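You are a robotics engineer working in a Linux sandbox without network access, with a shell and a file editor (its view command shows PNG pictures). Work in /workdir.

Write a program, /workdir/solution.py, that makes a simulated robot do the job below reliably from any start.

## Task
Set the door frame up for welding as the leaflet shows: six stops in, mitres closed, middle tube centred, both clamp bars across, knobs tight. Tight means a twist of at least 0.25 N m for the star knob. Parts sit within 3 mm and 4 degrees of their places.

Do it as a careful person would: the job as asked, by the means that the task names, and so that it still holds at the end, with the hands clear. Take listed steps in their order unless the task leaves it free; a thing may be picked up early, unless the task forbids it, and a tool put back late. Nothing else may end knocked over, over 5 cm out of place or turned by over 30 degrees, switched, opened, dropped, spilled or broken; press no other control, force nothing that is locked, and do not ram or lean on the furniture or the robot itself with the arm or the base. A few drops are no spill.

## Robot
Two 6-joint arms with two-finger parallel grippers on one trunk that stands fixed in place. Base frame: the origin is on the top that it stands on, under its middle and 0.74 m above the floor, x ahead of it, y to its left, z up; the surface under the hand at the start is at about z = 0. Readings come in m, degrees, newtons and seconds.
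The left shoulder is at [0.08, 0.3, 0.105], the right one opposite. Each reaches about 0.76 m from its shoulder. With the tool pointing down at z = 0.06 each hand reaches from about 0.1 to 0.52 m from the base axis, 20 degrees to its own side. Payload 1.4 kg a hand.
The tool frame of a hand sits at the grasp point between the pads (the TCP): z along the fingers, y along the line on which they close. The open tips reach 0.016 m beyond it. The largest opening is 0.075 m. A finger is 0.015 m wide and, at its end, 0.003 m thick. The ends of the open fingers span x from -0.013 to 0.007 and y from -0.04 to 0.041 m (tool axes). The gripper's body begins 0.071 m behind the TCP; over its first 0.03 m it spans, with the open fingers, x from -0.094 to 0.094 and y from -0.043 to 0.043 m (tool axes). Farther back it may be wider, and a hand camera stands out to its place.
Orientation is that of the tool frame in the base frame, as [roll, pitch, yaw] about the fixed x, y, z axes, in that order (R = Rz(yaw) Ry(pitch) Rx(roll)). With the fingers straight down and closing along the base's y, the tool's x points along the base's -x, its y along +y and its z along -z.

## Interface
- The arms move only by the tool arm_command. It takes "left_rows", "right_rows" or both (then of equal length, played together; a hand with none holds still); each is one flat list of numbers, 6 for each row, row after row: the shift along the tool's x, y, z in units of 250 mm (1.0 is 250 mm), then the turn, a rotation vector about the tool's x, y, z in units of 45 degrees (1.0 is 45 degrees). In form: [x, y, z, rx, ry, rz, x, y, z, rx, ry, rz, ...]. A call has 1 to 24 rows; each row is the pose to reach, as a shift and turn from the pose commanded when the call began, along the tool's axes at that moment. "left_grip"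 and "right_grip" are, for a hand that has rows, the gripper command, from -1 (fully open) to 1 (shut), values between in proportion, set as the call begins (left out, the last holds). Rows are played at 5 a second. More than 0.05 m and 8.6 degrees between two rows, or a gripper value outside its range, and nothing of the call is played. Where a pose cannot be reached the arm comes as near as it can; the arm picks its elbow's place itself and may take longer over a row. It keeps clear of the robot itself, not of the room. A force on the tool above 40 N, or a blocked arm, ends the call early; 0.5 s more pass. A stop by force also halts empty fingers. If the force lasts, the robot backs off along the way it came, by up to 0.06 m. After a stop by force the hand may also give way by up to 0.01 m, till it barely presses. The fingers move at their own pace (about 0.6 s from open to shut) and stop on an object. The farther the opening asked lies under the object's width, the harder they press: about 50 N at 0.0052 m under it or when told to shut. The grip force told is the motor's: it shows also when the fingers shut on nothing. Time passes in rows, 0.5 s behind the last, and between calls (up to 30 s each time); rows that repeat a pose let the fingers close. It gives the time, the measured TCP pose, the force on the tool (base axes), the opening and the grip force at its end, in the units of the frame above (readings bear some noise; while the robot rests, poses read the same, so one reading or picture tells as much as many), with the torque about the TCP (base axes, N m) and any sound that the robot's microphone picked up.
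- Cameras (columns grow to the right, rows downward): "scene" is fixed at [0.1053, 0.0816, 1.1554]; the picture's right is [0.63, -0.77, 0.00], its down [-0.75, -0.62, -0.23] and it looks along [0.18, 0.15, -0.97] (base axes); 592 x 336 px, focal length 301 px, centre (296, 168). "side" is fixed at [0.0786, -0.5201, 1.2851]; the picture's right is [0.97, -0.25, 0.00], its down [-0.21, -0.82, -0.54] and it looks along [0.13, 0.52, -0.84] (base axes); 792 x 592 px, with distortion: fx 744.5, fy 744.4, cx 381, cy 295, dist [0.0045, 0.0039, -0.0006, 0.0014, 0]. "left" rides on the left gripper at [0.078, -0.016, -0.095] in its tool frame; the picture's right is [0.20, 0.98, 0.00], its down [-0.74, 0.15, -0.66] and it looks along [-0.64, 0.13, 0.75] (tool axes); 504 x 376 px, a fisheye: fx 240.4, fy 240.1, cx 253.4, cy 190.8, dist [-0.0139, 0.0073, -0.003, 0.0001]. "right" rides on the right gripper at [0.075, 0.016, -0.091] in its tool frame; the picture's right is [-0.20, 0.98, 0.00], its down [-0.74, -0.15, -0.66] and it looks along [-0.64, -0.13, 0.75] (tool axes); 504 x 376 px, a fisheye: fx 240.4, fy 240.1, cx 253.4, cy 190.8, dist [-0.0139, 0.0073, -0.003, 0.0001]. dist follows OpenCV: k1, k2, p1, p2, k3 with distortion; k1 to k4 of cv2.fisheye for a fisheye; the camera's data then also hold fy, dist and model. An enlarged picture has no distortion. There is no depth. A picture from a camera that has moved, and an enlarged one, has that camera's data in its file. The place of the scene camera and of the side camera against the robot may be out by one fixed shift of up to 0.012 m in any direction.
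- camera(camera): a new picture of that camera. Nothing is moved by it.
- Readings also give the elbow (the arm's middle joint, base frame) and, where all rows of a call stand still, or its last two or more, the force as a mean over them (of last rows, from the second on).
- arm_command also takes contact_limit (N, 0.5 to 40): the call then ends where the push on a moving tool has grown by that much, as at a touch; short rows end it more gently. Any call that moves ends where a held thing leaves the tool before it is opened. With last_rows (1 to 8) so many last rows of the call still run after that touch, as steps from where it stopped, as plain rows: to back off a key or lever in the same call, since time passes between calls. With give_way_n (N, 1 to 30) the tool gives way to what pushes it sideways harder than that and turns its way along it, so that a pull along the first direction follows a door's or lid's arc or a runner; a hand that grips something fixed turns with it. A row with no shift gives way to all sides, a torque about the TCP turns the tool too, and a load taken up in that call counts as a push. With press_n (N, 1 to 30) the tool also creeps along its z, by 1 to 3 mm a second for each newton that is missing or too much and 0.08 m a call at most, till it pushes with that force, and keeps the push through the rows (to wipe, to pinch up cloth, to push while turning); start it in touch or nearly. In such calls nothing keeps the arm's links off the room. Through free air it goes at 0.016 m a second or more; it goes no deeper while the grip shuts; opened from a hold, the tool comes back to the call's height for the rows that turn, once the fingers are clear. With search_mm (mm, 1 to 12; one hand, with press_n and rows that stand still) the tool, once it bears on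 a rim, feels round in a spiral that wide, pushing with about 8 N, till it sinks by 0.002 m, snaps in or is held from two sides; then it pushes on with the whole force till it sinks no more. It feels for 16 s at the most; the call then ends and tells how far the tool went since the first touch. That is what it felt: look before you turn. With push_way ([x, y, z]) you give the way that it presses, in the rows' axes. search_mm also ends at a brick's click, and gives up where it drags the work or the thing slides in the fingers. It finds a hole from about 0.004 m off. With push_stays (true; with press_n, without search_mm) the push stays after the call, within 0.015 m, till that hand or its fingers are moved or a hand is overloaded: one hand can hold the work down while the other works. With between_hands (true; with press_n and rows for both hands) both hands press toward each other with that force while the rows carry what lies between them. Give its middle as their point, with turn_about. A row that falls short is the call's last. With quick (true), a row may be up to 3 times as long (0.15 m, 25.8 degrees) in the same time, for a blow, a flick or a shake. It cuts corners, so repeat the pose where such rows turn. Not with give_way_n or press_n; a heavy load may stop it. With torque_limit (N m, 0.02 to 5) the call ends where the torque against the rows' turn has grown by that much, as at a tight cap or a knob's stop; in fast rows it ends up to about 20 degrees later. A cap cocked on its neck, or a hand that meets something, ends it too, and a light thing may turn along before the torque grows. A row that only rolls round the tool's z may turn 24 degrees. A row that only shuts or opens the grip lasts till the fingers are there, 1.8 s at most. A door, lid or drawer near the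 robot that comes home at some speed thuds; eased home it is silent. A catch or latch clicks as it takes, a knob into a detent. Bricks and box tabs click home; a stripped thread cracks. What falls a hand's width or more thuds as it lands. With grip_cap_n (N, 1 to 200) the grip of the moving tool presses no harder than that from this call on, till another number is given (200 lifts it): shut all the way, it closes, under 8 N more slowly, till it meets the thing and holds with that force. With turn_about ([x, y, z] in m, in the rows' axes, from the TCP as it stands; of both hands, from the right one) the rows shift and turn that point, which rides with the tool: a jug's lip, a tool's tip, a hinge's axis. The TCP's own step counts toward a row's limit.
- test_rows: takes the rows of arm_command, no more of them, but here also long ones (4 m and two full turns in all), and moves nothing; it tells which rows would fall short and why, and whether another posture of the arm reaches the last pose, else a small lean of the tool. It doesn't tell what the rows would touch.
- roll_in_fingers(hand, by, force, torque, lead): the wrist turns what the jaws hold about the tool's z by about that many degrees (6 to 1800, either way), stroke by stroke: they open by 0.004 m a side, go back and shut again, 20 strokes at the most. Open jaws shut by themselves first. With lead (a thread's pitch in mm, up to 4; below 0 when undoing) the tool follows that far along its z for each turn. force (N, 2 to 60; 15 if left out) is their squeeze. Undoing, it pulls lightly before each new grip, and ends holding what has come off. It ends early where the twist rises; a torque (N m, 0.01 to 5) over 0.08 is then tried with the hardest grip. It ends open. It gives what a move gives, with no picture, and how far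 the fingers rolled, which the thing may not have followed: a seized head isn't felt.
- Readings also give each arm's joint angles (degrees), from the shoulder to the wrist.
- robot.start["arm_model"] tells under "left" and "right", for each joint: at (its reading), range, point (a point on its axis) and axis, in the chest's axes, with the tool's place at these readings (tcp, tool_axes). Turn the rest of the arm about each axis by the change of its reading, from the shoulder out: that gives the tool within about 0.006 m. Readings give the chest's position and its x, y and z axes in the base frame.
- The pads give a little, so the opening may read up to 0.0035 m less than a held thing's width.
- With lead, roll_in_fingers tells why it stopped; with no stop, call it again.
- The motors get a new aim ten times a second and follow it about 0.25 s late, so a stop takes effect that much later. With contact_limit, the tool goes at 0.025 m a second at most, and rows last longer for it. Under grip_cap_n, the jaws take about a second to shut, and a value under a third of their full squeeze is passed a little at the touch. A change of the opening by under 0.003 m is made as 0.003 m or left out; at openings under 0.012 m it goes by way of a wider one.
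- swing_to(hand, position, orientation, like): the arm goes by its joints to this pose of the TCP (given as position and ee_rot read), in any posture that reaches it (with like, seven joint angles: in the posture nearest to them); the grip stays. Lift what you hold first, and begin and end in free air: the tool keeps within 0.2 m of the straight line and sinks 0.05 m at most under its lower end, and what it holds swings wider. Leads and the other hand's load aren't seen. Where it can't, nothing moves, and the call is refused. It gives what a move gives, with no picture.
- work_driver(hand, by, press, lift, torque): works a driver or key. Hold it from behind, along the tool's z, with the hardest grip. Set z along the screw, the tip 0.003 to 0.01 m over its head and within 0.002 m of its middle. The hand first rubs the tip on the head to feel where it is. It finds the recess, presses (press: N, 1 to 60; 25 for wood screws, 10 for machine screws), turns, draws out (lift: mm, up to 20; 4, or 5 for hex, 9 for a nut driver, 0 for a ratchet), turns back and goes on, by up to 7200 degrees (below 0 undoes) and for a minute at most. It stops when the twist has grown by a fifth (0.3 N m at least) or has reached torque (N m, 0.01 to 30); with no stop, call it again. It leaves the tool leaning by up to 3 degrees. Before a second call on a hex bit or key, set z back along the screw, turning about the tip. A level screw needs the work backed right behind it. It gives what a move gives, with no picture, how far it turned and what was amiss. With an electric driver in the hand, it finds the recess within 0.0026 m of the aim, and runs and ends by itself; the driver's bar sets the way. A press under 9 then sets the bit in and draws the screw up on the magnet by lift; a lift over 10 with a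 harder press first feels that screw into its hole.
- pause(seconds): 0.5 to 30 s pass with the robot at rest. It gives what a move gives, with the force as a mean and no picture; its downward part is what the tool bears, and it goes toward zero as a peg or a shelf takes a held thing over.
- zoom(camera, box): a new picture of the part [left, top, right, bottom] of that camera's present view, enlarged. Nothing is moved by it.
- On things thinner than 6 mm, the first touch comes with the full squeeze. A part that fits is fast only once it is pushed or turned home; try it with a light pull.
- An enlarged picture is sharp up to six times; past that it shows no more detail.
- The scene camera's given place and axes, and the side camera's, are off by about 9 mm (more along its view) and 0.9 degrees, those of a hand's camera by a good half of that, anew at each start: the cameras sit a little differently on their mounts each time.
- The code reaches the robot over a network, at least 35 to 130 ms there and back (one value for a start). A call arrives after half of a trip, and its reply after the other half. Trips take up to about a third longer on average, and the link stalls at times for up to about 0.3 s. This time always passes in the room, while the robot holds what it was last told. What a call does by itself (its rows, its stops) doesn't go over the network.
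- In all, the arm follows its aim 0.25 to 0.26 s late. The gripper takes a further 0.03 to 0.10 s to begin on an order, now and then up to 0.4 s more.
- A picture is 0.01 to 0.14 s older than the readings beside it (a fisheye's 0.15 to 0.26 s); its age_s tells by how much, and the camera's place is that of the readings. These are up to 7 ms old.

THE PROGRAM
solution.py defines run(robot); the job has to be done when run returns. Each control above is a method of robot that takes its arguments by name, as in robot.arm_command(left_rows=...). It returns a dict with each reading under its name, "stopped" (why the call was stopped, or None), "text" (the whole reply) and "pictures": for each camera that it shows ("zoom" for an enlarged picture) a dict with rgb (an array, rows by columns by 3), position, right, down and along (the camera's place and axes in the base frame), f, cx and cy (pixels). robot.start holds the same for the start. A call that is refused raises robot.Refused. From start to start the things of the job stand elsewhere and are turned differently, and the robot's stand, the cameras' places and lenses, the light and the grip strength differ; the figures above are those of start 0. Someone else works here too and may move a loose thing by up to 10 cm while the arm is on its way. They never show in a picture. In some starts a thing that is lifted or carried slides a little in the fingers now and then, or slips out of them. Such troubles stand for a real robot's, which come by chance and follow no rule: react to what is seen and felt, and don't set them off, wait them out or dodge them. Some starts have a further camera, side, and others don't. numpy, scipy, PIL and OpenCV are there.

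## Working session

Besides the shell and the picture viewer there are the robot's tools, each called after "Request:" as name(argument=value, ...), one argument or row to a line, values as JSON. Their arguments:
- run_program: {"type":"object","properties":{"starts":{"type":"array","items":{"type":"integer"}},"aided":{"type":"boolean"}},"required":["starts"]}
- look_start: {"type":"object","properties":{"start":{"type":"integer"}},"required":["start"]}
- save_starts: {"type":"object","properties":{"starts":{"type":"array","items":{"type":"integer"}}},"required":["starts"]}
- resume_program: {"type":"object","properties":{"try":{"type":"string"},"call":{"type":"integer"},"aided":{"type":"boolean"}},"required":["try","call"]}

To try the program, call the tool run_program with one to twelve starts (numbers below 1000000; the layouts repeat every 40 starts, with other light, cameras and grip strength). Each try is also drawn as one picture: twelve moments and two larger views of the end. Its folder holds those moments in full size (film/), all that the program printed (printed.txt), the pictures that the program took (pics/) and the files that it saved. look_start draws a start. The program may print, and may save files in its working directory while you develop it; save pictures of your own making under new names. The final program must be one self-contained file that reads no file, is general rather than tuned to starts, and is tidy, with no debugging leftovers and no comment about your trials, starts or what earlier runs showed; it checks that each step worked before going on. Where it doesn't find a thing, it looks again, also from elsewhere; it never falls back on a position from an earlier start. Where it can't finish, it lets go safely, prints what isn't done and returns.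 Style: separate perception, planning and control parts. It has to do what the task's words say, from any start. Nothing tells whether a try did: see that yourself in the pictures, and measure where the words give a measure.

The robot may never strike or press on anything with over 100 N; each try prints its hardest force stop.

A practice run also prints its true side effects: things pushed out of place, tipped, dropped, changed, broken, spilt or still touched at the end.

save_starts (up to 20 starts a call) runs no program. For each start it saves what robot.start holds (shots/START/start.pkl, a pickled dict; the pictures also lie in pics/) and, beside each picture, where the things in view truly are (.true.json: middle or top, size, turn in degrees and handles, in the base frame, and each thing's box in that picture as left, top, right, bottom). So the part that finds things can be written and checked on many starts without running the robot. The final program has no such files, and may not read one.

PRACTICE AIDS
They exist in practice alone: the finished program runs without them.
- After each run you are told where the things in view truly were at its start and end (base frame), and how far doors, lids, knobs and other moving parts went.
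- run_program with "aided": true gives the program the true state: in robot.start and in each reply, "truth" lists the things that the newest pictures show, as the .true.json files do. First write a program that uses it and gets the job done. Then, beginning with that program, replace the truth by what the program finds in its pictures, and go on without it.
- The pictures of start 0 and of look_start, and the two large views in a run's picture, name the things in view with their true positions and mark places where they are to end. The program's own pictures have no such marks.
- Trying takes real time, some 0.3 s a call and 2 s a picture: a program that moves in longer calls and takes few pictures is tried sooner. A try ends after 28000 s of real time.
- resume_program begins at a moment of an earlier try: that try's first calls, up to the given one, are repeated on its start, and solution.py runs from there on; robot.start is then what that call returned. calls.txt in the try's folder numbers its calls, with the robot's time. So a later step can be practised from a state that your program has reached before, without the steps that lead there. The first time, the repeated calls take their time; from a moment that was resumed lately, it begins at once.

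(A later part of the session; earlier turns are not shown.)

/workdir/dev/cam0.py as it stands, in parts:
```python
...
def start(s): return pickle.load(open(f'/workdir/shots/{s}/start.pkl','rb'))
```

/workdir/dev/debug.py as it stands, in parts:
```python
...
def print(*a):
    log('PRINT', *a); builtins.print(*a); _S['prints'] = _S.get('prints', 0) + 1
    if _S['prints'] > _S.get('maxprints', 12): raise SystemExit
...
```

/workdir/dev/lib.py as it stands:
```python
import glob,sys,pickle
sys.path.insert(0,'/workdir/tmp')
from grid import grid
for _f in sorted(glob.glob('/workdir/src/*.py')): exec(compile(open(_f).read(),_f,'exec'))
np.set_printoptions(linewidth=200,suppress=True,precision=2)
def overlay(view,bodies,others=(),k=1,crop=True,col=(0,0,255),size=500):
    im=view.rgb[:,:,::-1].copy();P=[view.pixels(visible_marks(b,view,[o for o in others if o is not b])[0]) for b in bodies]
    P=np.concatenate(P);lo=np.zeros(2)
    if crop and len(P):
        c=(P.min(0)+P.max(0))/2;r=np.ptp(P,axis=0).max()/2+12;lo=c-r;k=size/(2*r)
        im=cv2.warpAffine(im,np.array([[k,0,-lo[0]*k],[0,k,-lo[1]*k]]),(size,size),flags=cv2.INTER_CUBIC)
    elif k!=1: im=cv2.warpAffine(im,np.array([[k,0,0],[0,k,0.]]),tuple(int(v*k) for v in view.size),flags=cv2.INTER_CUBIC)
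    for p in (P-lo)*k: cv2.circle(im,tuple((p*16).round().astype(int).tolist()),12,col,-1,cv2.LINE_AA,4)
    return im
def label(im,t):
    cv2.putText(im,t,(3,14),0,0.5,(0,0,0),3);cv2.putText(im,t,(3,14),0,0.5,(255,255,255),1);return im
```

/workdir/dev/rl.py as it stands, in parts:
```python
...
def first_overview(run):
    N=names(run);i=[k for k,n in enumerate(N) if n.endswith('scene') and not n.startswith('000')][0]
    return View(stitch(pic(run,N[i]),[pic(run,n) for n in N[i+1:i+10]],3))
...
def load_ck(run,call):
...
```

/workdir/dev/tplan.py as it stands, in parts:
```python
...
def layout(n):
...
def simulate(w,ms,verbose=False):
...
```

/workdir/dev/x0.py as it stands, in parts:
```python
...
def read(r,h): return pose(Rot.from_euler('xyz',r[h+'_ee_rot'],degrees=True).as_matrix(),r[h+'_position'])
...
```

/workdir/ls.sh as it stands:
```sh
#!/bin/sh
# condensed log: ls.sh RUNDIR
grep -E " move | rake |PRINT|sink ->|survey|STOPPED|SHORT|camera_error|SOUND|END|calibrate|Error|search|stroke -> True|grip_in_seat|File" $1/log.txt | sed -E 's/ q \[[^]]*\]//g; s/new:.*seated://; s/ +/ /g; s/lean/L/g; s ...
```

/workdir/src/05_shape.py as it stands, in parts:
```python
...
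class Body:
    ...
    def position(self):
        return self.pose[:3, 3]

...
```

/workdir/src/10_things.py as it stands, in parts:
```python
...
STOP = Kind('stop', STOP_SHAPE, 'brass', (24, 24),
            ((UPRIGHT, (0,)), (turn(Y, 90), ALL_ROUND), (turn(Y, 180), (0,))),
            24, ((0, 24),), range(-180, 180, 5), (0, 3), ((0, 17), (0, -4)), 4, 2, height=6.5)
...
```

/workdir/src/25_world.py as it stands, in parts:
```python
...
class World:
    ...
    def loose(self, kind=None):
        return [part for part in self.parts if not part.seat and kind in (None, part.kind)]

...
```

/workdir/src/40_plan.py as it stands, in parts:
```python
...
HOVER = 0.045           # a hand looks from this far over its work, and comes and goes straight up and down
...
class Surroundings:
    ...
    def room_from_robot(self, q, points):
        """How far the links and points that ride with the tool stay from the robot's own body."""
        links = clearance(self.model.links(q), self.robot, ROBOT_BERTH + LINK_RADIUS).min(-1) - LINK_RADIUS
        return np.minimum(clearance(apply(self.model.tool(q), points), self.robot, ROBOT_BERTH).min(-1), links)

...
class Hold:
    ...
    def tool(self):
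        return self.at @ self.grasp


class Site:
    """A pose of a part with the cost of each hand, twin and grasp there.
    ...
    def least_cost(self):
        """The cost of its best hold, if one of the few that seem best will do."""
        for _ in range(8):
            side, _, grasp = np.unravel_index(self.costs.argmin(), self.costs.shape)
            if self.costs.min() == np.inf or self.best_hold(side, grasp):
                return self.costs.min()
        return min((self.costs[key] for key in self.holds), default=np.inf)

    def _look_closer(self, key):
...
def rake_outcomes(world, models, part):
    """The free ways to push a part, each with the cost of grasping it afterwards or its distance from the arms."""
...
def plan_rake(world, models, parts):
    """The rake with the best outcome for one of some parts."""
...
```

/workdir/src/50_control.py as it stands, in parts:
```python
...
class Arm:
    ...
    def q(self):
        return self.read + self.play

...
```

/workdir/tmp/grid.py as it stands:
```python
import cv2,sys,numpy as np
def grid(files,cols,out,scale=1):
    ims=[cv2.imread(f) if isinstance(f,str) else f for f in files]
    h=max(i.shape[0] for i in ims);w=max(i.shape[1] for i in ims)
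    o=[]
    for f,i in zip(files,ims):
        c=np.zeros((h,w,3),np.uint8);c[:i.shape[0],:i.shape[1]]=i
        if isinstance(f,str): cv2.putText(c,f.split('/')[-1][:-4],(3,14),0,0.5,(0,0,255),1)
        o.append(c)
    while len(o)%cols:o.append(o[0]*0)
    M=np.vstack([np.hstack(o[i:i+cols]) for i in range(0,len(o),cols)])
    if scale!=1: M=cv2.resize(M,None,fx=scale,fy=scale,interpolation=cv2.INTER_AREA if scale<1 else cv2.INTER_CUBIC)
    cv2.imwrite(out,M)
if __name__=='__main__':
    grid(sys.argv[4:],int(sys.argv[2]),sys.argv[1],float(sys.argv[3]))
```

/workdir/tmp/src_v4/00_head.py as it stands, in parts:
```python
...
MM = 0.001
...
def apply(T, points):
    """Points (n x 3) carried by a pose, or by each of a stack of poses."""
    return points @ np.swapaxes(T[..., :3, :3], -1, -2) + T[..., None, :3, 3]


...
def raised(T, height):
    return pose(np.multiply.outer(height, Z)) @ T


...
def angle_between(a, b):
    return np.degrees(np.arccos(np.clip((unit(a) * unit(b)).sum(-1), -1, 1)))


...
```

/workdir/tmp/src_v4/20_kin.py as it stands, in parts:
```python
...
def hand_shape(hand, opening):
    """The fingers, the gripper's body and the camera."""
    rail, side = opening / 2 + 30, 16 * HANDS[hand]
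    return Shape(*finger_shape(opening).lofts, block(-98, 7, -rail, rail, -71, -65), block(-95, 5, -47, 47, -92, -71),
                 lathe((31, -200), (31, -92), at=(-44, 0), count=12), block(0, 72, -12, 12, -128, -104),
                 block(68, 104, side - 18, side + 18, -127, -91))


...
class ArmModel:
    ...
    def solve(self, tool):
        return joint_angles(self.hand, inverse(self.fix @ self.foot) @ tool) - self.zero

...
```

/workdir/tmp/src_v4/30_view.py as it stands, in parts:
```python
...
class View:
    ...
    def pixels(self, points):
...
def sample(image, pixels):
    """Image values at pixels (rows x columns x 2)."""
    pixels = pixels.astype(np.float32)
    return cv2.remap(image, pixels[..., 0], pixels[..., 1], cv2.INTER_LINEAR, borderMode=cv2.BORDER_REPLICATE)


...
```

View /workdir/tmp/t.png

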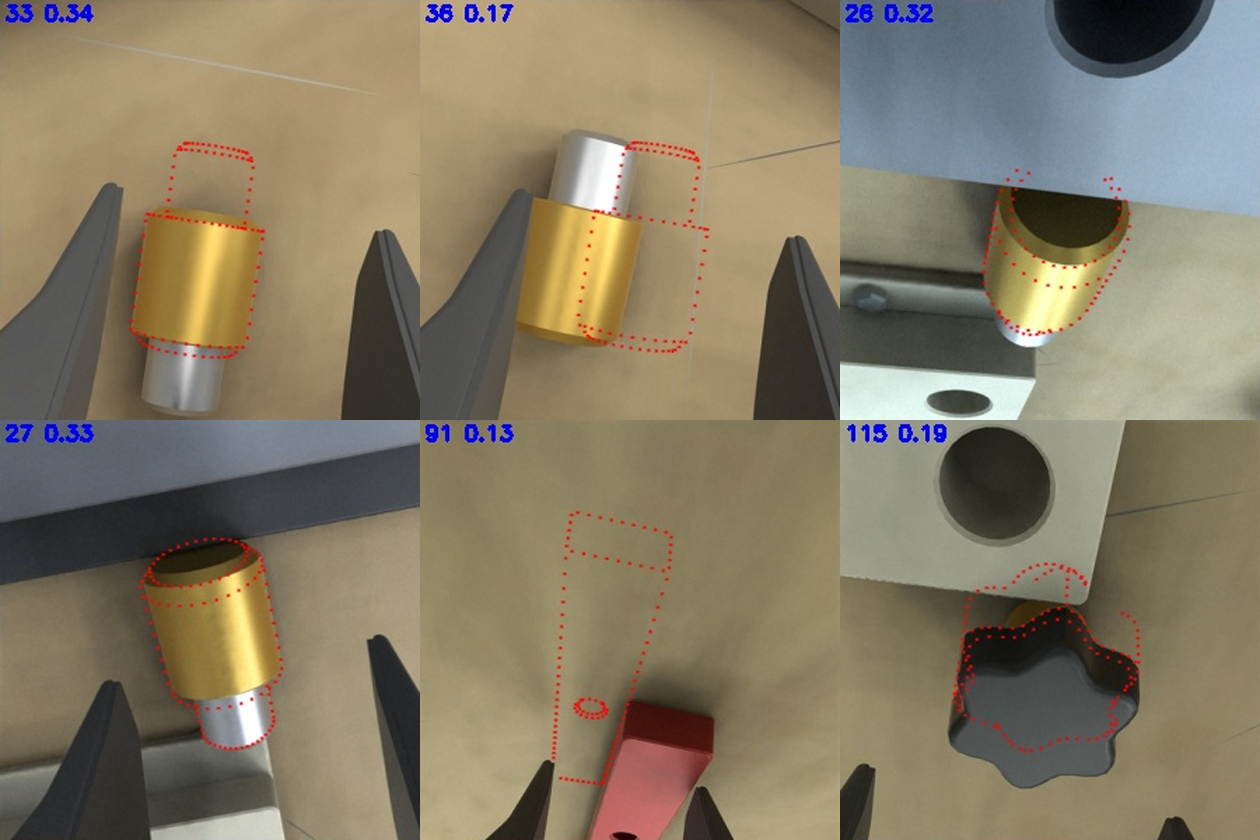

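```bash
cd /workdir && cp -r src tmp/src_v5 && awk 'length>120 {print FILENAME":"FNR": "length}' src/*.py | wc -l; awk 'length>120 {print FILENAME":"FNR": "$0}' src/*.py; python3 -m pyflakes --version 2>&1; python3 -m pycodestyle --version 2>&1
```

```text
26
src/10_things.py:27:     outside = [corner + arcs[(2 * i + j) % 8] for i, corner in enumerate(oblong(-inner, inner, -inner, inner)) for j in range(3)]
src/10_things.py:115:                  1, BOTH_WAYS, LEANS, (1, 5), ((-2, 29), (-1.5, 9), (-0.5, 1.5)), 0.5, 1.2, (-50, -38, -25, 0, 25, 38, 50), press=4)
src/10_things.py:117:                   1, BOTH_WAYS, LEANS, (1, 5), ((0.9, 29), (1.2, 22), (1.2, 15), (1.2, 8), (0, 1.5)), 0.6, 1.5, (-36, -24, -12, 0, 12, 24, 36))
src/10_things.py:119:                    2, BOTH_WAYS[:1], LEANS, (1, 5), ((0, 23), (0, 15), (0, 1.5)), 0.9, 1.7, (-30, -20, -10, 0, 10, 20, 30))
src/20_kin.py:15:                             for shoulder, way in ((-25, 1), (10, -1), (32, 1)) for azimuth in range(-90, 121, 30)[::way]])
src/25_world.py:89:             lowest = linprog(X, -at_height(levers[:, :2], 1)[:, [2, 0, 1]], -needed, bounds=[(0, 1)] + [(-0.7, 0.7)] * 2).x
src/30_view.py:79:         x = x - spread * np.linalg.solve(J.T @ (J * weight[:, None]) + np.eye(len(x)), J.T @ (weight * left) + x / spread)
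src/30_view.py:95:         covered = cv2.warpAffine(np.ones(tile['rgb'].shape[:2], np.uint8), move, tuple(size), flags=cv2.INTER_NEAREST) > 0
src/31_fit.py:57:         shifts = np.concatenate([view.pixels(apply(nudged, points)) - view.pixels(points) for view, points, _ in seen], 1) / 0.01
src/31_fit.py:102:             guesses = np.r_[guesses, guesses[rng.integers(len(guesses), size=count)] + scatter * rng.normal(size=(count, 6))]
src/31_fit.py:113:     """Pulls each mark to the edges near it, by least squares. Returns the unknowns and the share of marks on an edge."""
src/34_survey.py:49:         (on_plate, lighter), (on_rack, yellower) = self.against(self.light, world.plate), self.against(self.yellow, world.rack)
src/34_survey.py:50:         grey = np.where(on_rack, ramp(yellower, -0.05, -0.11), ramp(self.yellow, -0.08, -0.17)) * ramp(self.red, 0.05, -0.03)
src/34_survey.py:100:     """Like fit_body, but a part that rolls, and fits badly as it is thought to lie, is also tried on its other faces."""
src/34_survey.py:134:     """Up to count parts of a kind that are not yet in the world and show a least share of their edges, the surest first.
src/34_survey.py:184:         spread = {STOP: [MM, MM, 0, 0, 0, 0], KNOB: [MM, MM, 3 * MM, 0, 0, 15]}.get(kind, [2 * MM, 2 * MM, 0, 0, 0, 1.5])
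src/40_plan.py:9: BRINK_ROOM = 4 * MM     # a part to be set on an edge is planned this far over the table, which the lower finger may brush
src/40_plan.py:180:         """The cheapest hold with a hand and grasp, or None if looking closer has raised its cost by over a tolerance."""
src/40_plan.py:387:         if len(world.of_kind(kind)) < len(seats) and (kind not in world.sought or (kind is due and not world.loose(due))):
src/50_control.py:15:         cost = ((error - part @ change) ** 2).sum() + 0.4 * ((part * scatter) ** 2).sum() + 0.1 * sum(used) + 0.5 * change @ change
src/50_control.py:88:         return q + self.BACKLASH * self.way + share * np.where(self.way > 0, self.lag[1], self.lag[0]) * self._friction(q)
src/50_control.py:282:         return [View(self._zoom(first + corner * size, size), self.eye.camera) for corner in lattice(*map(range, counts))]
src/60_job.py:103:             others, flat = [arm.fingers, world.plate, *trunks(self.models, arm.hand)], TableMap(arm.look(), world.table, 48)
src/60_job.py:174:         """Sets the load down on the table from the hover over it. A finger that is under it is drawn out, and it tips."""
src/60_job.py:257:         arm.settle(part.pose @ start.grasp, shift=0.8 * MM, height=1.5 * MM, spin=0.3, sight=lambda: self.sight_plate(arm, goal.at))
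src/60_job.py:282:         """Winds the knob in the fingers down its stud, stroke by stroke, until it is tight. Returns the last stroke's angle."""
python3.13: No module named pyflakes
python3.13: No module named pycodestyle
```

```bash
cd /workdir && while pgrep -f dev/tplan.py >/dev/null; do sleep 10; done; sleep 1; cat tmp/tp_out.txt
```

```text
4 y0.25 15 t32/2.4 sL0/0 lL10/10 hL0/0* cL20/20 RAKER28/100 cL30/30 
6 y-0.25 15 t15/2.0 sR0/0 lL30/30 cR0/0 RAKER28/99 cR0/0 kR40/40* 
9 y-0.15 15 t23/3.2 sR0/0 sR0/0* hR10/10 hL0/0* cR10/10 RAKER28/99 cR0/0 
10 y0.25 15 t54/5.7 sR15/15 sL5/5* hL0/0 RAKEL20/100 cL10/10 cL30/30 kR0/0* 
17 y0.15 15 t44/4.4 sL0/0 sR0/0* lL20/20* hL0/0* cL10/10 RAKER20/69 cR10/10 kR0/0* kR10/10* 
18 y0.15 15 t22/3.8 sR15/15 sR0/0* hL0/0 RAKEL20/99 cL10/10 cR20/20 kR30/30* 
23 y0.25 14 t7/1.3 MISSING stop sR10/10 MISSING stop
26 y0.25 15 t30/3.0 sL5/5 lL20/20 hL0/0* cL20/20 RAKER20/99 cR0/0* cL0/0 kR0/0* 
27 y0.25 15 t25/2.8 sL5/5 RAKEL28/100 hL0/0* cR10/10* cL0/0 cR10/10* cL0/0 
31 y0.25 15 t26/4.1 sL5/5 lL20/20* RAKEL10/99 cL0/0 cL30/30 kR0/0* 
34 y-0.10 15 t39/10.5 sR15/15 sR15/15*! FAIL [('stop', [0.138, -0.361, 0.021], 11), ('long tube', [0.391, 0.275, 0.01], -113)]

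real	9m0.708s
user	17m37.776s
sys	0m2.532s
```

```bash
cd /workdir && cat dev/tplan.py; grep "^34 " tmp/plan_all.txt; ./ls.sh runs/036_start34 170 | head -40
```

```text
exec(open('/workdir/dev/lib.py').read())
import time,json
NAMES={'round stop':STOP,'long frame tube':LONG_TUBE,'short frame tube':SHORT_TUBE,'middle tube':MIDDLE_TUBE,'clamp bar':BAR,'star knob':KNOB}
def truth_pose(t):
    k=NAMES[t['name']];yaw=t['yaw']+{LONG_TUBE:180,SHORT_TUBE:180,BAR:90}.get(k,0)
    return pose(t['centre'])@turn(Z,yaw)@turn(Y,t['tilt'] if t['tilt']>45 else 0)
def oracle(ms,h,path):
    q=np.array(path);q=np.concatenate([np.linspace(a,b,4)[1:] for a,b in zip(q,q[1:])]+[q[:1]]);m=ms[h];skin=hand_shape(h,40).skin[::3]
    def c(bodies): return min(clearance(apply(m.tool(q),skin),bodies,.03).min(),clearance(m.links(q),bodies,.08).min()-LINK_RADIUS)
    return c(trunks(ms,h))>.016 and c([POLE])>.003
def layout(n):
    T={}
    for f in glob.glob(f'/workdir/shots/{n}/pics/*.true.json'):
        for t in json.load(open(f))['things']: T[t['name'],tuple(t['centre'])]=t
    S=pickle.load(open(f'/workdir/shots/{n}/start.pkl','rb'))
    PX,P=json.load(open('/workdir/tmp/plates.json'))[str(n)]
    w=World(pose([PX,P,PLATE_TOP]));w.rack=Body(RACK,pose([PX-.0555,P-.2895,RACK_TOP]))
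    w.table=oblong(PX-.4,PX+.45,P-.65,P+.65);w.wall=Body(Shape(block(800,820,-1000,1000,0,120)),pose([PX-.35,0,0]))
    for t in T.values():
        if t['name'] in NAMES: w.parts.append(Part(NAMES[t['name']],truth_pose(t)))
        elif 'leaflet' in t['name']: w.leaflet=Body(LEAFLET,pose([*t['centre'][:2],0])@turn(Z,t['yaw']+90)@pose([-.0965,0,0]))
    ms={}
    for h in HANDS:
        M=inverse(pose(S[h+'_position'],Rotation.from_euler('xyz',S[h+'_ee_rot'],degrees=True).as_matrix()))@View(S['pictures'][h]).given
        ms[h]=ArmModel(h,M,functools.partial(oracle,ms,h))
    return w,ms
def simulate(w,ms,verbose=False):
    out=[];Q={h:PARKED.copy() for h in HANDS};worst=0
    for _ in range(45):
        t0=time.time();m=plan_next(w,ms);worst=max(worst,time.time()-t0)
        if isinstance(m,Kind):
            out.append('MISSING '+m.name); w.sought.add(m)
            if not w.loose(m): break
            continue
        if not m:
            if w.loose(): out.append('FAIL %s'%[(p.kind.name,p.position.round(3).tolist(),int(heading(p.pose[:3,0] if p.pose[2,2]>.5 else p.pose[:3,2]))) for p in w.loose()][:2])
            break
        if isinstance(m,Rake):
            M=ms[m.hand];d=(m.end-m.start)[:3,3];m.part.pose=pose(d-.01*unit(d))@m.part.pose
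            out.append('RAKE%s%d/%d'%(m.hand[0].upper(),angle_between(m.start[:3,2],-Z),norm(d)*1e3))
            try: plan_path(Surroundings(w,ms,m.hand),PARKED,M.solve(raised(m.start,HOVER)),hand_shape(m.hand,0).skin[::4])
            except Trouble: out.append('NOPATH0')
            continue
        a,b=m;h=a.hand;M=ms[h];p=a.site.part;kind=p.kind;stage=0
        try:
            q=M.solve(raised(a.tool,HOVER));pts=hand_shape(h,round(a.opening/MM)).skin[::4]
            plan_path(Surroundings(w,ms,h),PARKED,q,pts);q2=M.solve(raised(b.tool,HOVER));stage=1
            plan_path(Surroundings(w,ms,h,p),q,q2,np.r_[pts,apply(inverse(a.grasp),kind.shape.skin[::2])]);stage=2
            plan_path(Surroundings(w,ms,h,p),q2,PARKED,pts)
        except Trouble as e:
            out.append('NOPATH%d'%stage)
            if verbose: yield stage,a,b
        p.pose=b.at;p.seat=b.site.seat
        if p.seat and kind is KNOB: w.tight.add(p.seat)
        out.append('%s%s%d/%d%s%s'%(kind.name[0] if kind not in(SHORT_TUBE,KNOB) else 'hk'[kind is KNOB],h[0].upper(),angle_between(a.tool[:3,2],-Z),angle_between(b.tool[:3,2],-Z),'' if p.seat else '*','!'*(int(a.opening-a.width<.008)+int(b.opening-b.width<.008))))
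    yield out,worst
if __name__=='__main__':
    for n in map(int,sys.argv[1:]):
        w,ms=layout(n);t0=time.time();out,worst=next(simulate(w,ms))
        print(n,'y%.2f'%w.plate.position[1],len(w.parts),'t%.0f/%.1f'%(time.time()-t0,worst),' '.join(out),flush=True)
34 y-0.10 15 t39/10.5 sR0/0 sR0/0 sR0/0 sR15/15 sR15/15*! sL45/45 FAIL [('stop', [0.138, -0.361, 0.021], 11), ('long tube', [0.391, 0.275, 0.01], -113)]
 31 20 camera_error -> [ 5.77 8.84 -0. ]
 86 46 calibrate left 10 0.35 [0.29 0.27 0.18 1.54 1.63 1.29] [ 7.97 0.06 -0.49]
 141 72 calibrate right 10 0.55 [ 0.03 0.03 -0.52 1.35 -0.19 1.58] [ 6.3 -1.04 -4.97]
 151 118 survey -> n=15 
 151 118 move right stop  [400. -70. 21.] L 0 ==> right stop E1 at [ 179. -174. 30.] L 0
 217 137 sink -> True
 232 157 survey -> n=15 
 232 171 planned, search refused/ok [5, 9] cpu 1
 232 171 move right stop  [ 431. -187. 21.] L 0 ==> right stop B4 at [329. -24. 30.] L 0
 283 200 sink -> True
 298 220 survey -> n=15 
 298 268 planned, search refused/ok [14, 34] cpu 2
 298 268 move right stop  [ 477. -415. 21.] L 0 ==> right stop B1 at [179. -24. 30.] L 0
 363 303 sink -> True
 378 323 survey -> n=15 
 378 472 planned, search refused/ok [39, 110] cpu 5
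 378 472 move left stop  [ 96. -23. 21.] L 10 ==> left stop A3 at [279. 26. 30.] L 10
 457 508 sink -> True
 472 528 survey -> n=15 
 472 542 planned, search refused/ok [13, 1] cpu 2
 472 542 move right stop  [ 141. -361. 21.] L 25 gap 7 ==> right stop E4 at [ 329. -174. 30.] L 25
 516 568 sink -> True
 532 588 survey -> n=15 
 532 613 planned, search refused/ok [1, 24] cpu 3
 532 613 move left stop  [ 234. -290. 13.] L 35 ==> left stop  [180. 440. 20.] L 45
 558 619 PRINT Looking again: a stop is not where it was seen.
 574 639 survey -> n=15 
 574 671 planned, search refused/ok [7, 25] cpu 4
 574 671 move right stop  [ 235. -290. 13.] L 11 ==> right stop  [ 420. -100. 12.] L 0
 596 675 PRINT Looking again: a stop is not where it was seen.
 607 694 survey -> n=14 
 607 694 search stop
 737 776 survey -> n=15 
 737 786 planned, search refused/ok [4, 6] cpu 5
 737 786 move right stop  [ 229. -291. 12.] L 10 ==> right stop  [ 420. -420. 12.] L 0
 791 821 survey -> n=15 
 791 823 planned, search refused/ok [0, 2] cpu 0
 791 823 move right stop  [ 421. -421. 12.] L 35 ==> right stop F2 at [ 229. -224. 30.] L 55
 836 849 sink -> False
 866 874 sink -> False
```

```bash
cd /workdir && cat dev/lib.py | head -20; cat > tmp/d34.py <<'E'
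exec(open('/workdir/dev/tplan.py').read().split("if __name__")[0])
w,ms=layout(34)
out,_=next(simulate(w,ms)); print(out)
print([(p.kind.name,p.position.round(3).tolist(),p.seat) for p in w.parts])
p=w.loose(STOP)[0]
s=Site(w,ms,STOP,p.pose,part=p)
print('finite',np.isfinite(s.costs).sum(axis=(1,2)), s.least_cost())
n=0
for key in zip(*np.nonzero(np.isfinite(s.costs))):
    h,c=s._look_closer(key)
    if h: n+=1; print(key,round(float(angle_between(h.tool[:3,2],-Z))),round(c,2),ms[h.hand].solve(h.tool).round())
print(n)
o=list(rake_outcomes(w,ms,p)); print(len(o),[(round(a,1),f,(s*1e3).round().tolist()) for a,_,f,s in sorted(o,key=lambda o:o[0])[:10]])
E
time python3 tmp/d34.py
```

```text
import glob,sys,pickle
sys.path.insert(0,'/workdir/tmp')
from grid import grid
for _f in sorted(glob.glob('/workdir/src/*.py')): exec(compile(open(_f).read(),_f,'exec'))
np.set_printoptions(linewidth=200,suppress=True,precision=2)
def overlay(view,bodies,others=(),k=1,crop=True,col=(0,0,255),size=500):
    im=view.rgb[:,:,::-1].copy();P=[view.pixels(visible_marks(b,view,[o for o in others if o is not b])[0]) for b in bodies]
    P=np.concatenate(P);lo=np.zeros(2)
    if crop and len(P):
        c=(P.min(0)+P.max(0))/2;r=np.ptp(P,axis=0).max()/2+12;lo=c-r;k=size/(2*r)
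        im=cv2.warpAffine(im,np.array([[k,0,-lo[0]*k],[0,k,-lo[1]*k]]),(size,size),flags=cv2.INTER_CUBIC)
    elif k!=1: im=cv2.warpAffine(im,np.array([[k,0,0],[0,k,0.]]),tuple(int(v*k) for v in view.size),flags=cv2.INTER_CUBIC)
    for p in (P-lo)*k: cv2.circle(im,tuple((p*16).round().astype(int).tolist()),12,col,-1,cv2.LINE_AA,4)
    return im
def label(im,t):
    cv2.putText(im,t,(3,14),0,0.5,(0,0,0),3);cv2.putText(im,t,(3,14),0,0.5,(255,255,255),1);return im
['sR0/0', 'sR0/0', 'sR0/0', 'sR15/15', 'sR15/15*!', 'sL45/45', "FAIL [('stop', [0.138, -0.361, 0.021], 11), ('long tube', [0.391, 0.275, 0.01], -113)]"]
[('stop', [0.175, -0.175, 0.03], 'E1'), ('stop', [0.138, -0.361, 0.021], None), ('stop', [0.325, -0.025, 0.03], 'B4'), ('stop', [0.175, -0.025, 0.03], 'B1'), ('stop', [0.325, -0.175, 0.03], 'E4'), ('stop', [0.275, 0.025, 0.03], 'A3'), ('long tube', [0.391, 0.275, 0.01], None), ('long tube', [0.286, 0.217, 0.01], None), ('short tube', [0.23, 0.186, 0.01], None), ('short tube', [0.078, 0.126, 0.01], None), ('middle tube', [0.403, 0.119, 0.01], None), ('clamp bar', [0.368, -0.299, 0.006], None), ('clamp bar', [0.463, -0.36, 0.006], None), ('star knob', [0.567, -0.444, 0.015], None), ('star knob', [0.343, -0.377, 0.015], None)]
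finite [ 0 45] inf
0
23 [(np.float64(0.6), np.float64(255.0), [-26.0, -97.0, 0.0]), (np.float64(1.3), np.float64(240.0), [-50.0, -87.0, 0.0]), (np.float64(1.4), np.float64(270.0), [-0.0, -100.0, 0.0]), (np.float64(1.7), np.float64(270.0), [-0.0, -70.0, 0.0]), (np.float64(1.9), np.float64(255.0), [-18.0, -68.0, 0.0]), (np.float64(2.4), np.float64(255.0), [-10.0, -39.0, 0.0]), (np.float64(3.1), np.float64(270.0), [-0.0, -40.0, 0.0]), (np.float64(12.1), np.float64(240.0), [-20.0, -35.0, 0.0]), (np.float64(12.1), np.float64(240.0), [-35.0, -61.0, 0.0]), (np.float64(12.4), np.float64(225.0), [-28.0, -28.0, 0.0])]
real	0m29.369s
user	0m34.086s
sys	0m0.512s
```

```bash
cd /workdir && sed 's#/workdir/src/#/workdir/tmp/src_v4/#' dev/lib.py > tmp/lib4.py && sed 's#/workdir/dev/lib.py#/workdir/tmp/lib4.py#' dev/tplan.py > tmp/tplan4.py && python3 tmp/tplan4.py 34; diff tmp/src_v4/40_plan.py src/40_plan.py; ls -d runs/*start34; for r in runs/*start34; do echo $r; grep -E "move .* stop None at \[ ?1[34][0-9]\. +-3[56]|rake" -B1 $r/log.txt | cut -c1-220; done
```

```text
34 y-0.10 15 t20/5.5 sR0/0 sR0/0 sR0/0 sL5/5 sR15/15*! sR35/55 FAIL [('stop', [0.138, -0.361, 0.021], 11), ('long tube', [0.391, 0.275, 0.01], -113)]
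8a9
> BRINK_ROOM = 4 * MM     # a part to be set on an edge is planned this far over the table, which the lower finger may brush
178,179c179,180
<     def best_hold(self, side, grasp):
<         """The cheapest hold with a hand and grasp, or None if looking closer has changed its cost."""
---
>     def best_hold(self, side, grasp, tolerance=0):
>         """The cheapest hold with a hand and grasp, or None if looking closer has raised its cost by over a tolerance."""
184c185
<             if extra:
---
>             if extra > tolerance:
238c239
<     for _ in range(1500):
---
>     for attempt in range(1500):
252c253
<                 holds.append(sites[index].best_hold(side, grasp))
---
>                 holds.append(sites[index].best_hold(side, grasp, attempt / 150))
274c275
< def plan_clearing(world, models, part, hold=None):
---
> def plan_clearing(world, models, part, hold=None, rests=None):
279c280
<     rests = [rest for rest, _ in kind.rests]
---
>     rests = rests or [rest for rest, _ in kind.rests]
284a286,292
> def plan_rolling(world, models, part):
>     """A move that sets a rolled part on an edge, from which it tips onto a right face, or else to a handier place."""
>     rolled = 90 * np.sign(part.pose[2, 1])
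>     brinks = [raised(resting(part.shape, turn(X, rolled + tilt)), BRINK_ROOM) for tilt in (-58, 58)]
>     return plan_clearing(world, models, part, rests=brinks) or plan_clearing(world, models, part)
> 
> 
310c318
<     frame = pose(at_height(part.position[:2], part.corners[:, 2].min())) @ turn(Z, face)
---
>     frame = pose(at_height(part.position[:2], part.bottom)) @ turn(Z, face)
324c332
<     if kind.patch[0] > kind.patch[1]:
---
>     if kind.long:
327c335
<         ways = lattice(range(0, 360, 30), [0])
---
>         ways = lattice(range(0, 360, 15), [0])
330,332c338,340
<         sweep = pose(np.linspace(0.01 * way, length * way, 8) + 2 * MM * Z) @ part.pose
<         room = clearance(apply(sweep, part.shape.skin), [*others, *trunks(models)])
<         if room.min() > 1.5 * MM and world.room_on_table(sweep[-1, :3, 3]) > kind.shape.reach:
---
>         sweep = pose(np.linspace(0 * way, length * way, 9) + 2 * MM * Z) @ part.pose
>         room = clearance(apply(sweep, part.shape.skin), [*others, *trunks(models)]).min(1)
>         if room.min() >= min(1.5 * MM, room[0]) and world.room_on_table(sweep[-1, :3, 3]) > kind.shape.reach:
335,336c343,344
<             endwise = abs(part.pose[:3, 0] @ way) > 0.8 and kind.patch[0] > kind.patch[1]
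<             yield cost + abs(aside) / 50 + 2 * endwise + 1 - room[-1].min() / 0.02, part, face, (length + 0.01) * way
---
>             endwise = abs(part.pose[:3, 0] @ way) > 0.8 and kind.long
>             yield cost + abs(aside) / 50 + 2 * endwise + 1 - room[-1] / 0.02, part, face, (length + 0.01) * way
386a395
>             yield from (plan_rolling(world, models, part) for part in world.loose(due) if part.rolled)
runs/036_start34
runs/036_start34
  472  542  planned, search refused/ok [13, 1] cpu 2
  472  542  move right stop None at [ 141. -361.   21.] lean 25 gap 7 q [ -1.  -8. 142.  67. 103. -30.] ==> right stop E4 at [ 329. -174.   30.] lean 25 gap 16 q [ 46.  21. 105.  66. 112. -59.]
```

Request:
look_start(
  start=34,
)

```text
time: 0.0
left_position: [0.3996, 0.2921, 0.1151]
left_ee_rot: [-178.8, 0.2, -179.4]
left_force: [-0.1, -0.7, 0.4]
left_ft_torque: [0.0, -0.01, 0.06]
left_width: 0.0752
left_gripper_force: 0.0
left_joint angles: [0.6, 24.9, 0.0, 76.4, 78.5, 88.8, 1.1]
left_elbow: [0.191, 0.299, 0.345]
right_position: [0.3986, -0.2918, 0.1222]
right_ee_rot: [178.7, -0.8, 179.6]
right_force: [-0.4, 0.8, 0.1]
right_ft_torque: [0.02, -0.04, 0.0]
right_width: 0.0752
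right_gripper_force: 0.0
right_joint angles: [0.6, 25.6, 0.0, 73.9, 81.2, 88.7, 1.0]
right_elbow: [0.1939, -0.2989, 0.3429]
chest position: [-0.0001, -0.0, 0.1051]
chest axes: [[1.0, 0.0, 0.0], [0.0, 1.0, 0.0], [0.0, 0.0, 1.0]]
pictures: runs/038_start34/pics/000_scene.png, runs/038_start34/pics/000_right.png, runs/038_start34/pics/000_left.png, runs/038_start34/pics/000_side.png
```

View /workdir/runs/038_start34/pics/000_side.png

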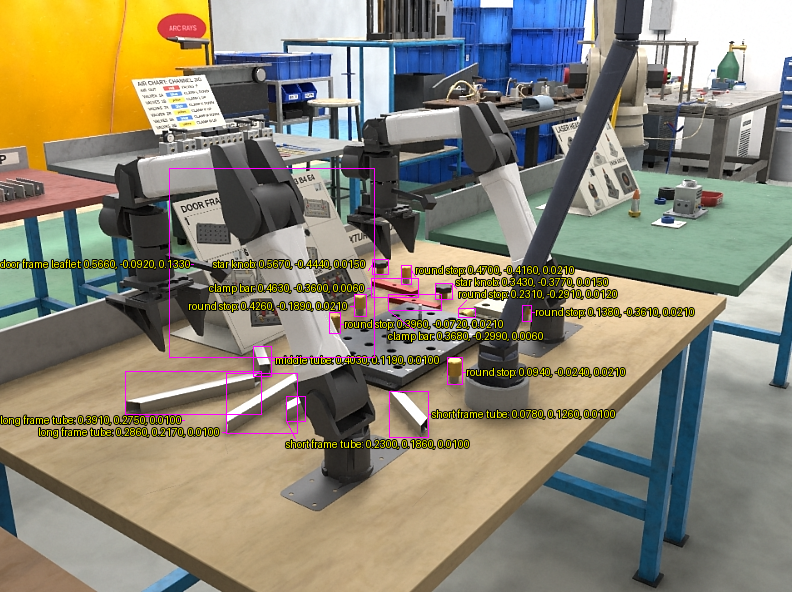

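```bash
cd /workdir && cat > tmp/d34.py <<'E'
exec(open('/workdir/dev/tplan.py').read().split("if __name__")[0])
w,ms=layout(34)
for m in ms.values(): m.permits=lambda p:True
p=[p for p in w.loose(STOP) if abs(p.position[0]-.138)<.01][0]
print(w.rack.position)
s=Site(w,ms,STOP,p.pose,part=p)
print('finite',np.isfinite(s.costs).sum(axis=(1,2)))
n=0
for key in zip(*np.nonzero(np.isfinite(s.costs))):
    h,c=s._look_closer(key)
    if h:
        n+=1; a=s.around[h.hand]; q=ms[h.hand].solve(raised(h.tool,np.array([HOVER,0])))
        skin=hand_shape(h.hand,round(h.opening/MM)).skin
        print(key[2],round(float(angle_between(h.tool[:3,2],-Z))),'gap',round((h.opening-h.width)*1e3),round(c+s.costs[key],2),q[1].round(), (a.room_from_robot(q,skin)*1e3).round())
print(n)
o=sorted(rake_outcomes(w,ms,p),key=lambda o:o[0])
r=plan_rake(w,ms,[p]); print(r and (r.hand,r.start[:3,3],r.end[:3,3],angle_between(r.start[:3,2],-Z),ms[r.hand].solve(r.start)))
E
time python3 tmp/d34.py
```

```text
[ 0.19 -0.39  0.02]
finite [ 0 43]
113 25 gap 16 3.81 [-12.  -2. 138.  68.  99. -21.] [29.  6.]
114 30 gap 7 4.45 [-10.   3. 136.  70. 100. -19.] [32.  9.]
38 10 gap 7 4.49 [-11. -22. 146.  65.  96. -37.] [17.  6.]
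111 15 gap 7 4.37 [ -8. -17. 144.  66.  98. -33.] [23.  5.]
112 20 gap 7 4.36 [ -5. -11. 142.  67. 100. -30.] [27.  5.]
113 25 gap 7 4.36 [ -3.  -6. 141.  67. 102. -27.] [31.  7.]
114 30 gap 7 5.07 [-97. -13. 149.  67.  70.  38.] [4. 6.]
115 35 gap 11 4.57 [-100.   -7.  148.   67.   69.   34.] [5. 7.]
116 40 gap 11 4.58 [-102.   -0.  147.   67.   67.   30.] [8. 9.]
117 45 gap 11 5.54 [-104.    6.  146.   67.   66.   27.] [10.  3.]
113 25 gap 7 4.42 [-28.   2. 134.  69.  94.  -8.] [38.  8.]
113 25 gap 16 3.83 [-20.  -0. 135.  69.  97. -14.] [33.  6.]
114 30 gap 7 4.51 [-19.   5. 133.  71.  97. -13.] [34. 12.]
13
('right', array([ 0.13, -0.32,  0.02]), array([ 0.1 , -0.42,  0.02]), np.float64(20.000000000314866), array([-11.46, -18.1 , 147.54,  67.43,  79.11, -58.08]))
real	0m6.506s
user	0m6.449s
sys	0m0.244s
```

```bash
cd /workdir && cat dev/rl.py; for n in $(seq 0 39); do ls -d runs/*_start$n | tail -1; done | tr '\n' ' '; du -sh runs; df -h /workdir | tail -1
```

```text
exec(open('/workdir/dev/tplan.py').read().split('if __name__')[0])
import json,time,os
def pic(run,f):
    d=json.load(open(f'/workdir/runs/{run}/pics/{f}.json'));d['rgb']=cv2.imread(f'/workdir/runs/{run}/pics/{f}.png')[:,:,::-1].copy();return d
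def names(run): return sorted((os.path.basename(f)[:-5] for f in glob.glob(f'/workdir/runs/{run}/pics/*.json') if 'true' not in f),key=lambda n:int(n.split('_')[0]))
def first_overview(run):
    N=names(run);i=[k for k,n in enumerate(N) if n.endswith('scene') and not n.startswith('000')][0]
    return View(stitch(pic(run,N[i]),[pic(run,n) for n in N[i+1:i+10]],3))
_KINDS={k.name:k for k,_ in STEPS}
def load_ck(run,call):
    st=pickle.load(open(f'/workdir/runs/{run}/ck_{call}.pkl','rb'));w=World(st['furn']['plate']);w.table=st['table']
    for n,shape in (('rack',RACK),('leaflet',LEAFLET),('wall',WALL)):
        if st['furn'][n] is not None: setattr(w,n,Body(shape,st['furn'][n]))
    for name,d in st['parts']: w.parts.append(Part(_KINDS[name],d['pose'])); vars(w.parts[-1]).update(d)
    vars(w).update(st['more']); w.settings.update({(_KINDS[k], n): v for (k, n), v in st['settings'].items()})
    ms={}
    for h,(a,m,load) in st['arms'].items(): ms[h]=ArmModel(h,None,functools.partial(oracle,ms,h)); vars(ms[h]).update(m)
    return w,ms,st
def overview_before(run,call,camera):
    N=names(run);C=[l.split() for l in open(f'/workdir/runs/{run}/calls.txt')];C=[c for c in C if c and c[0].isdigit() and c[3] in('camera','zoom')]
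    N=[n for n in N if not n.startswith('000')];M={int(c[0]):n for c,n in zip(C,N)}
    k=max(c for c,n in M.items() if n.endswith('scene') and c<=call)
    return View(stitch(pic(run,M[k]),[pic(run,M[k+i]) for i in range(1,10)],3),camera),M
runs/026_start0 runs/037_start1 runs/036_start2 runs/036_start3 runs/036_start4 runs/026_start5 runs/024_start6 runs/026_start7 runs/026_start8 runs/026_start9 runs/025_start10 runs/030_start11 runs/030_start12 runs/030_start13 runs/025_start14 runs/030_start15 runs/030_start16 runs/034_start17 runs/034_start18 runs/034_start19 runs/034_start20 runs/034_start21 runs/034_start22 runs/026_start23 runs/034_start24 runs/036_start25 runs/034_start26 runs/025_start27 runs/030_start28 runs/034_start29 runs/034_start30 runs/034_start31 runs/036_start32 runs/036_start33 runs/038_start34 runs/030_start35 runs/036_start36 runs/036_start37 runs/036_start38 runs/036_start39 10G	runs
/dev/vda        252G   12G   70G  15% /
```

```bash
cd /workdir && cat > tmp/leaf.py <<'E'
exec(open('/workdir/dev/rl.py').read())
ims=[]
for n in range(40):
    for run in sorted(glob.glob(f'/workdir/runs/*_start{n}'))[::-1]:
        run=os.path.basename(run);ck=sorted(glob.glob(f'/workdir/runs/{run}/ck_*.pkl'))
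        try:
            w,ms,st=load_ck(run,ck[0].split('_')[-1][:-4]);v=first_overview(run);v.camera=st['scene']
            u,t=np.meshgrid(np.linspace(.215,-.215,420),np.linspace(1.02,.78,64))
            P=np.stack([.132*t,u,.265*t],-1)
            im=sample(v.rgb,v.pixels(apply(w.leaflet.pose,P.reshape(-1,3))).reshape(64,420,2))[:,:,::-1].copy()
            ims.append(label(im,str(n)));break
        except Exception as e: pass
    else: print('none',n); ims.append(np.zeros((64,420,3),np.uint8))
cv2.imwrite('tmp/t.png',np.vstack([np.hstack(ims[i:i+3]) for i in range(0,39,3)]+[np.hstack([ims[39]]*3)]))
E
python3 tmp/leaf.py
```

```text
(no output)
```

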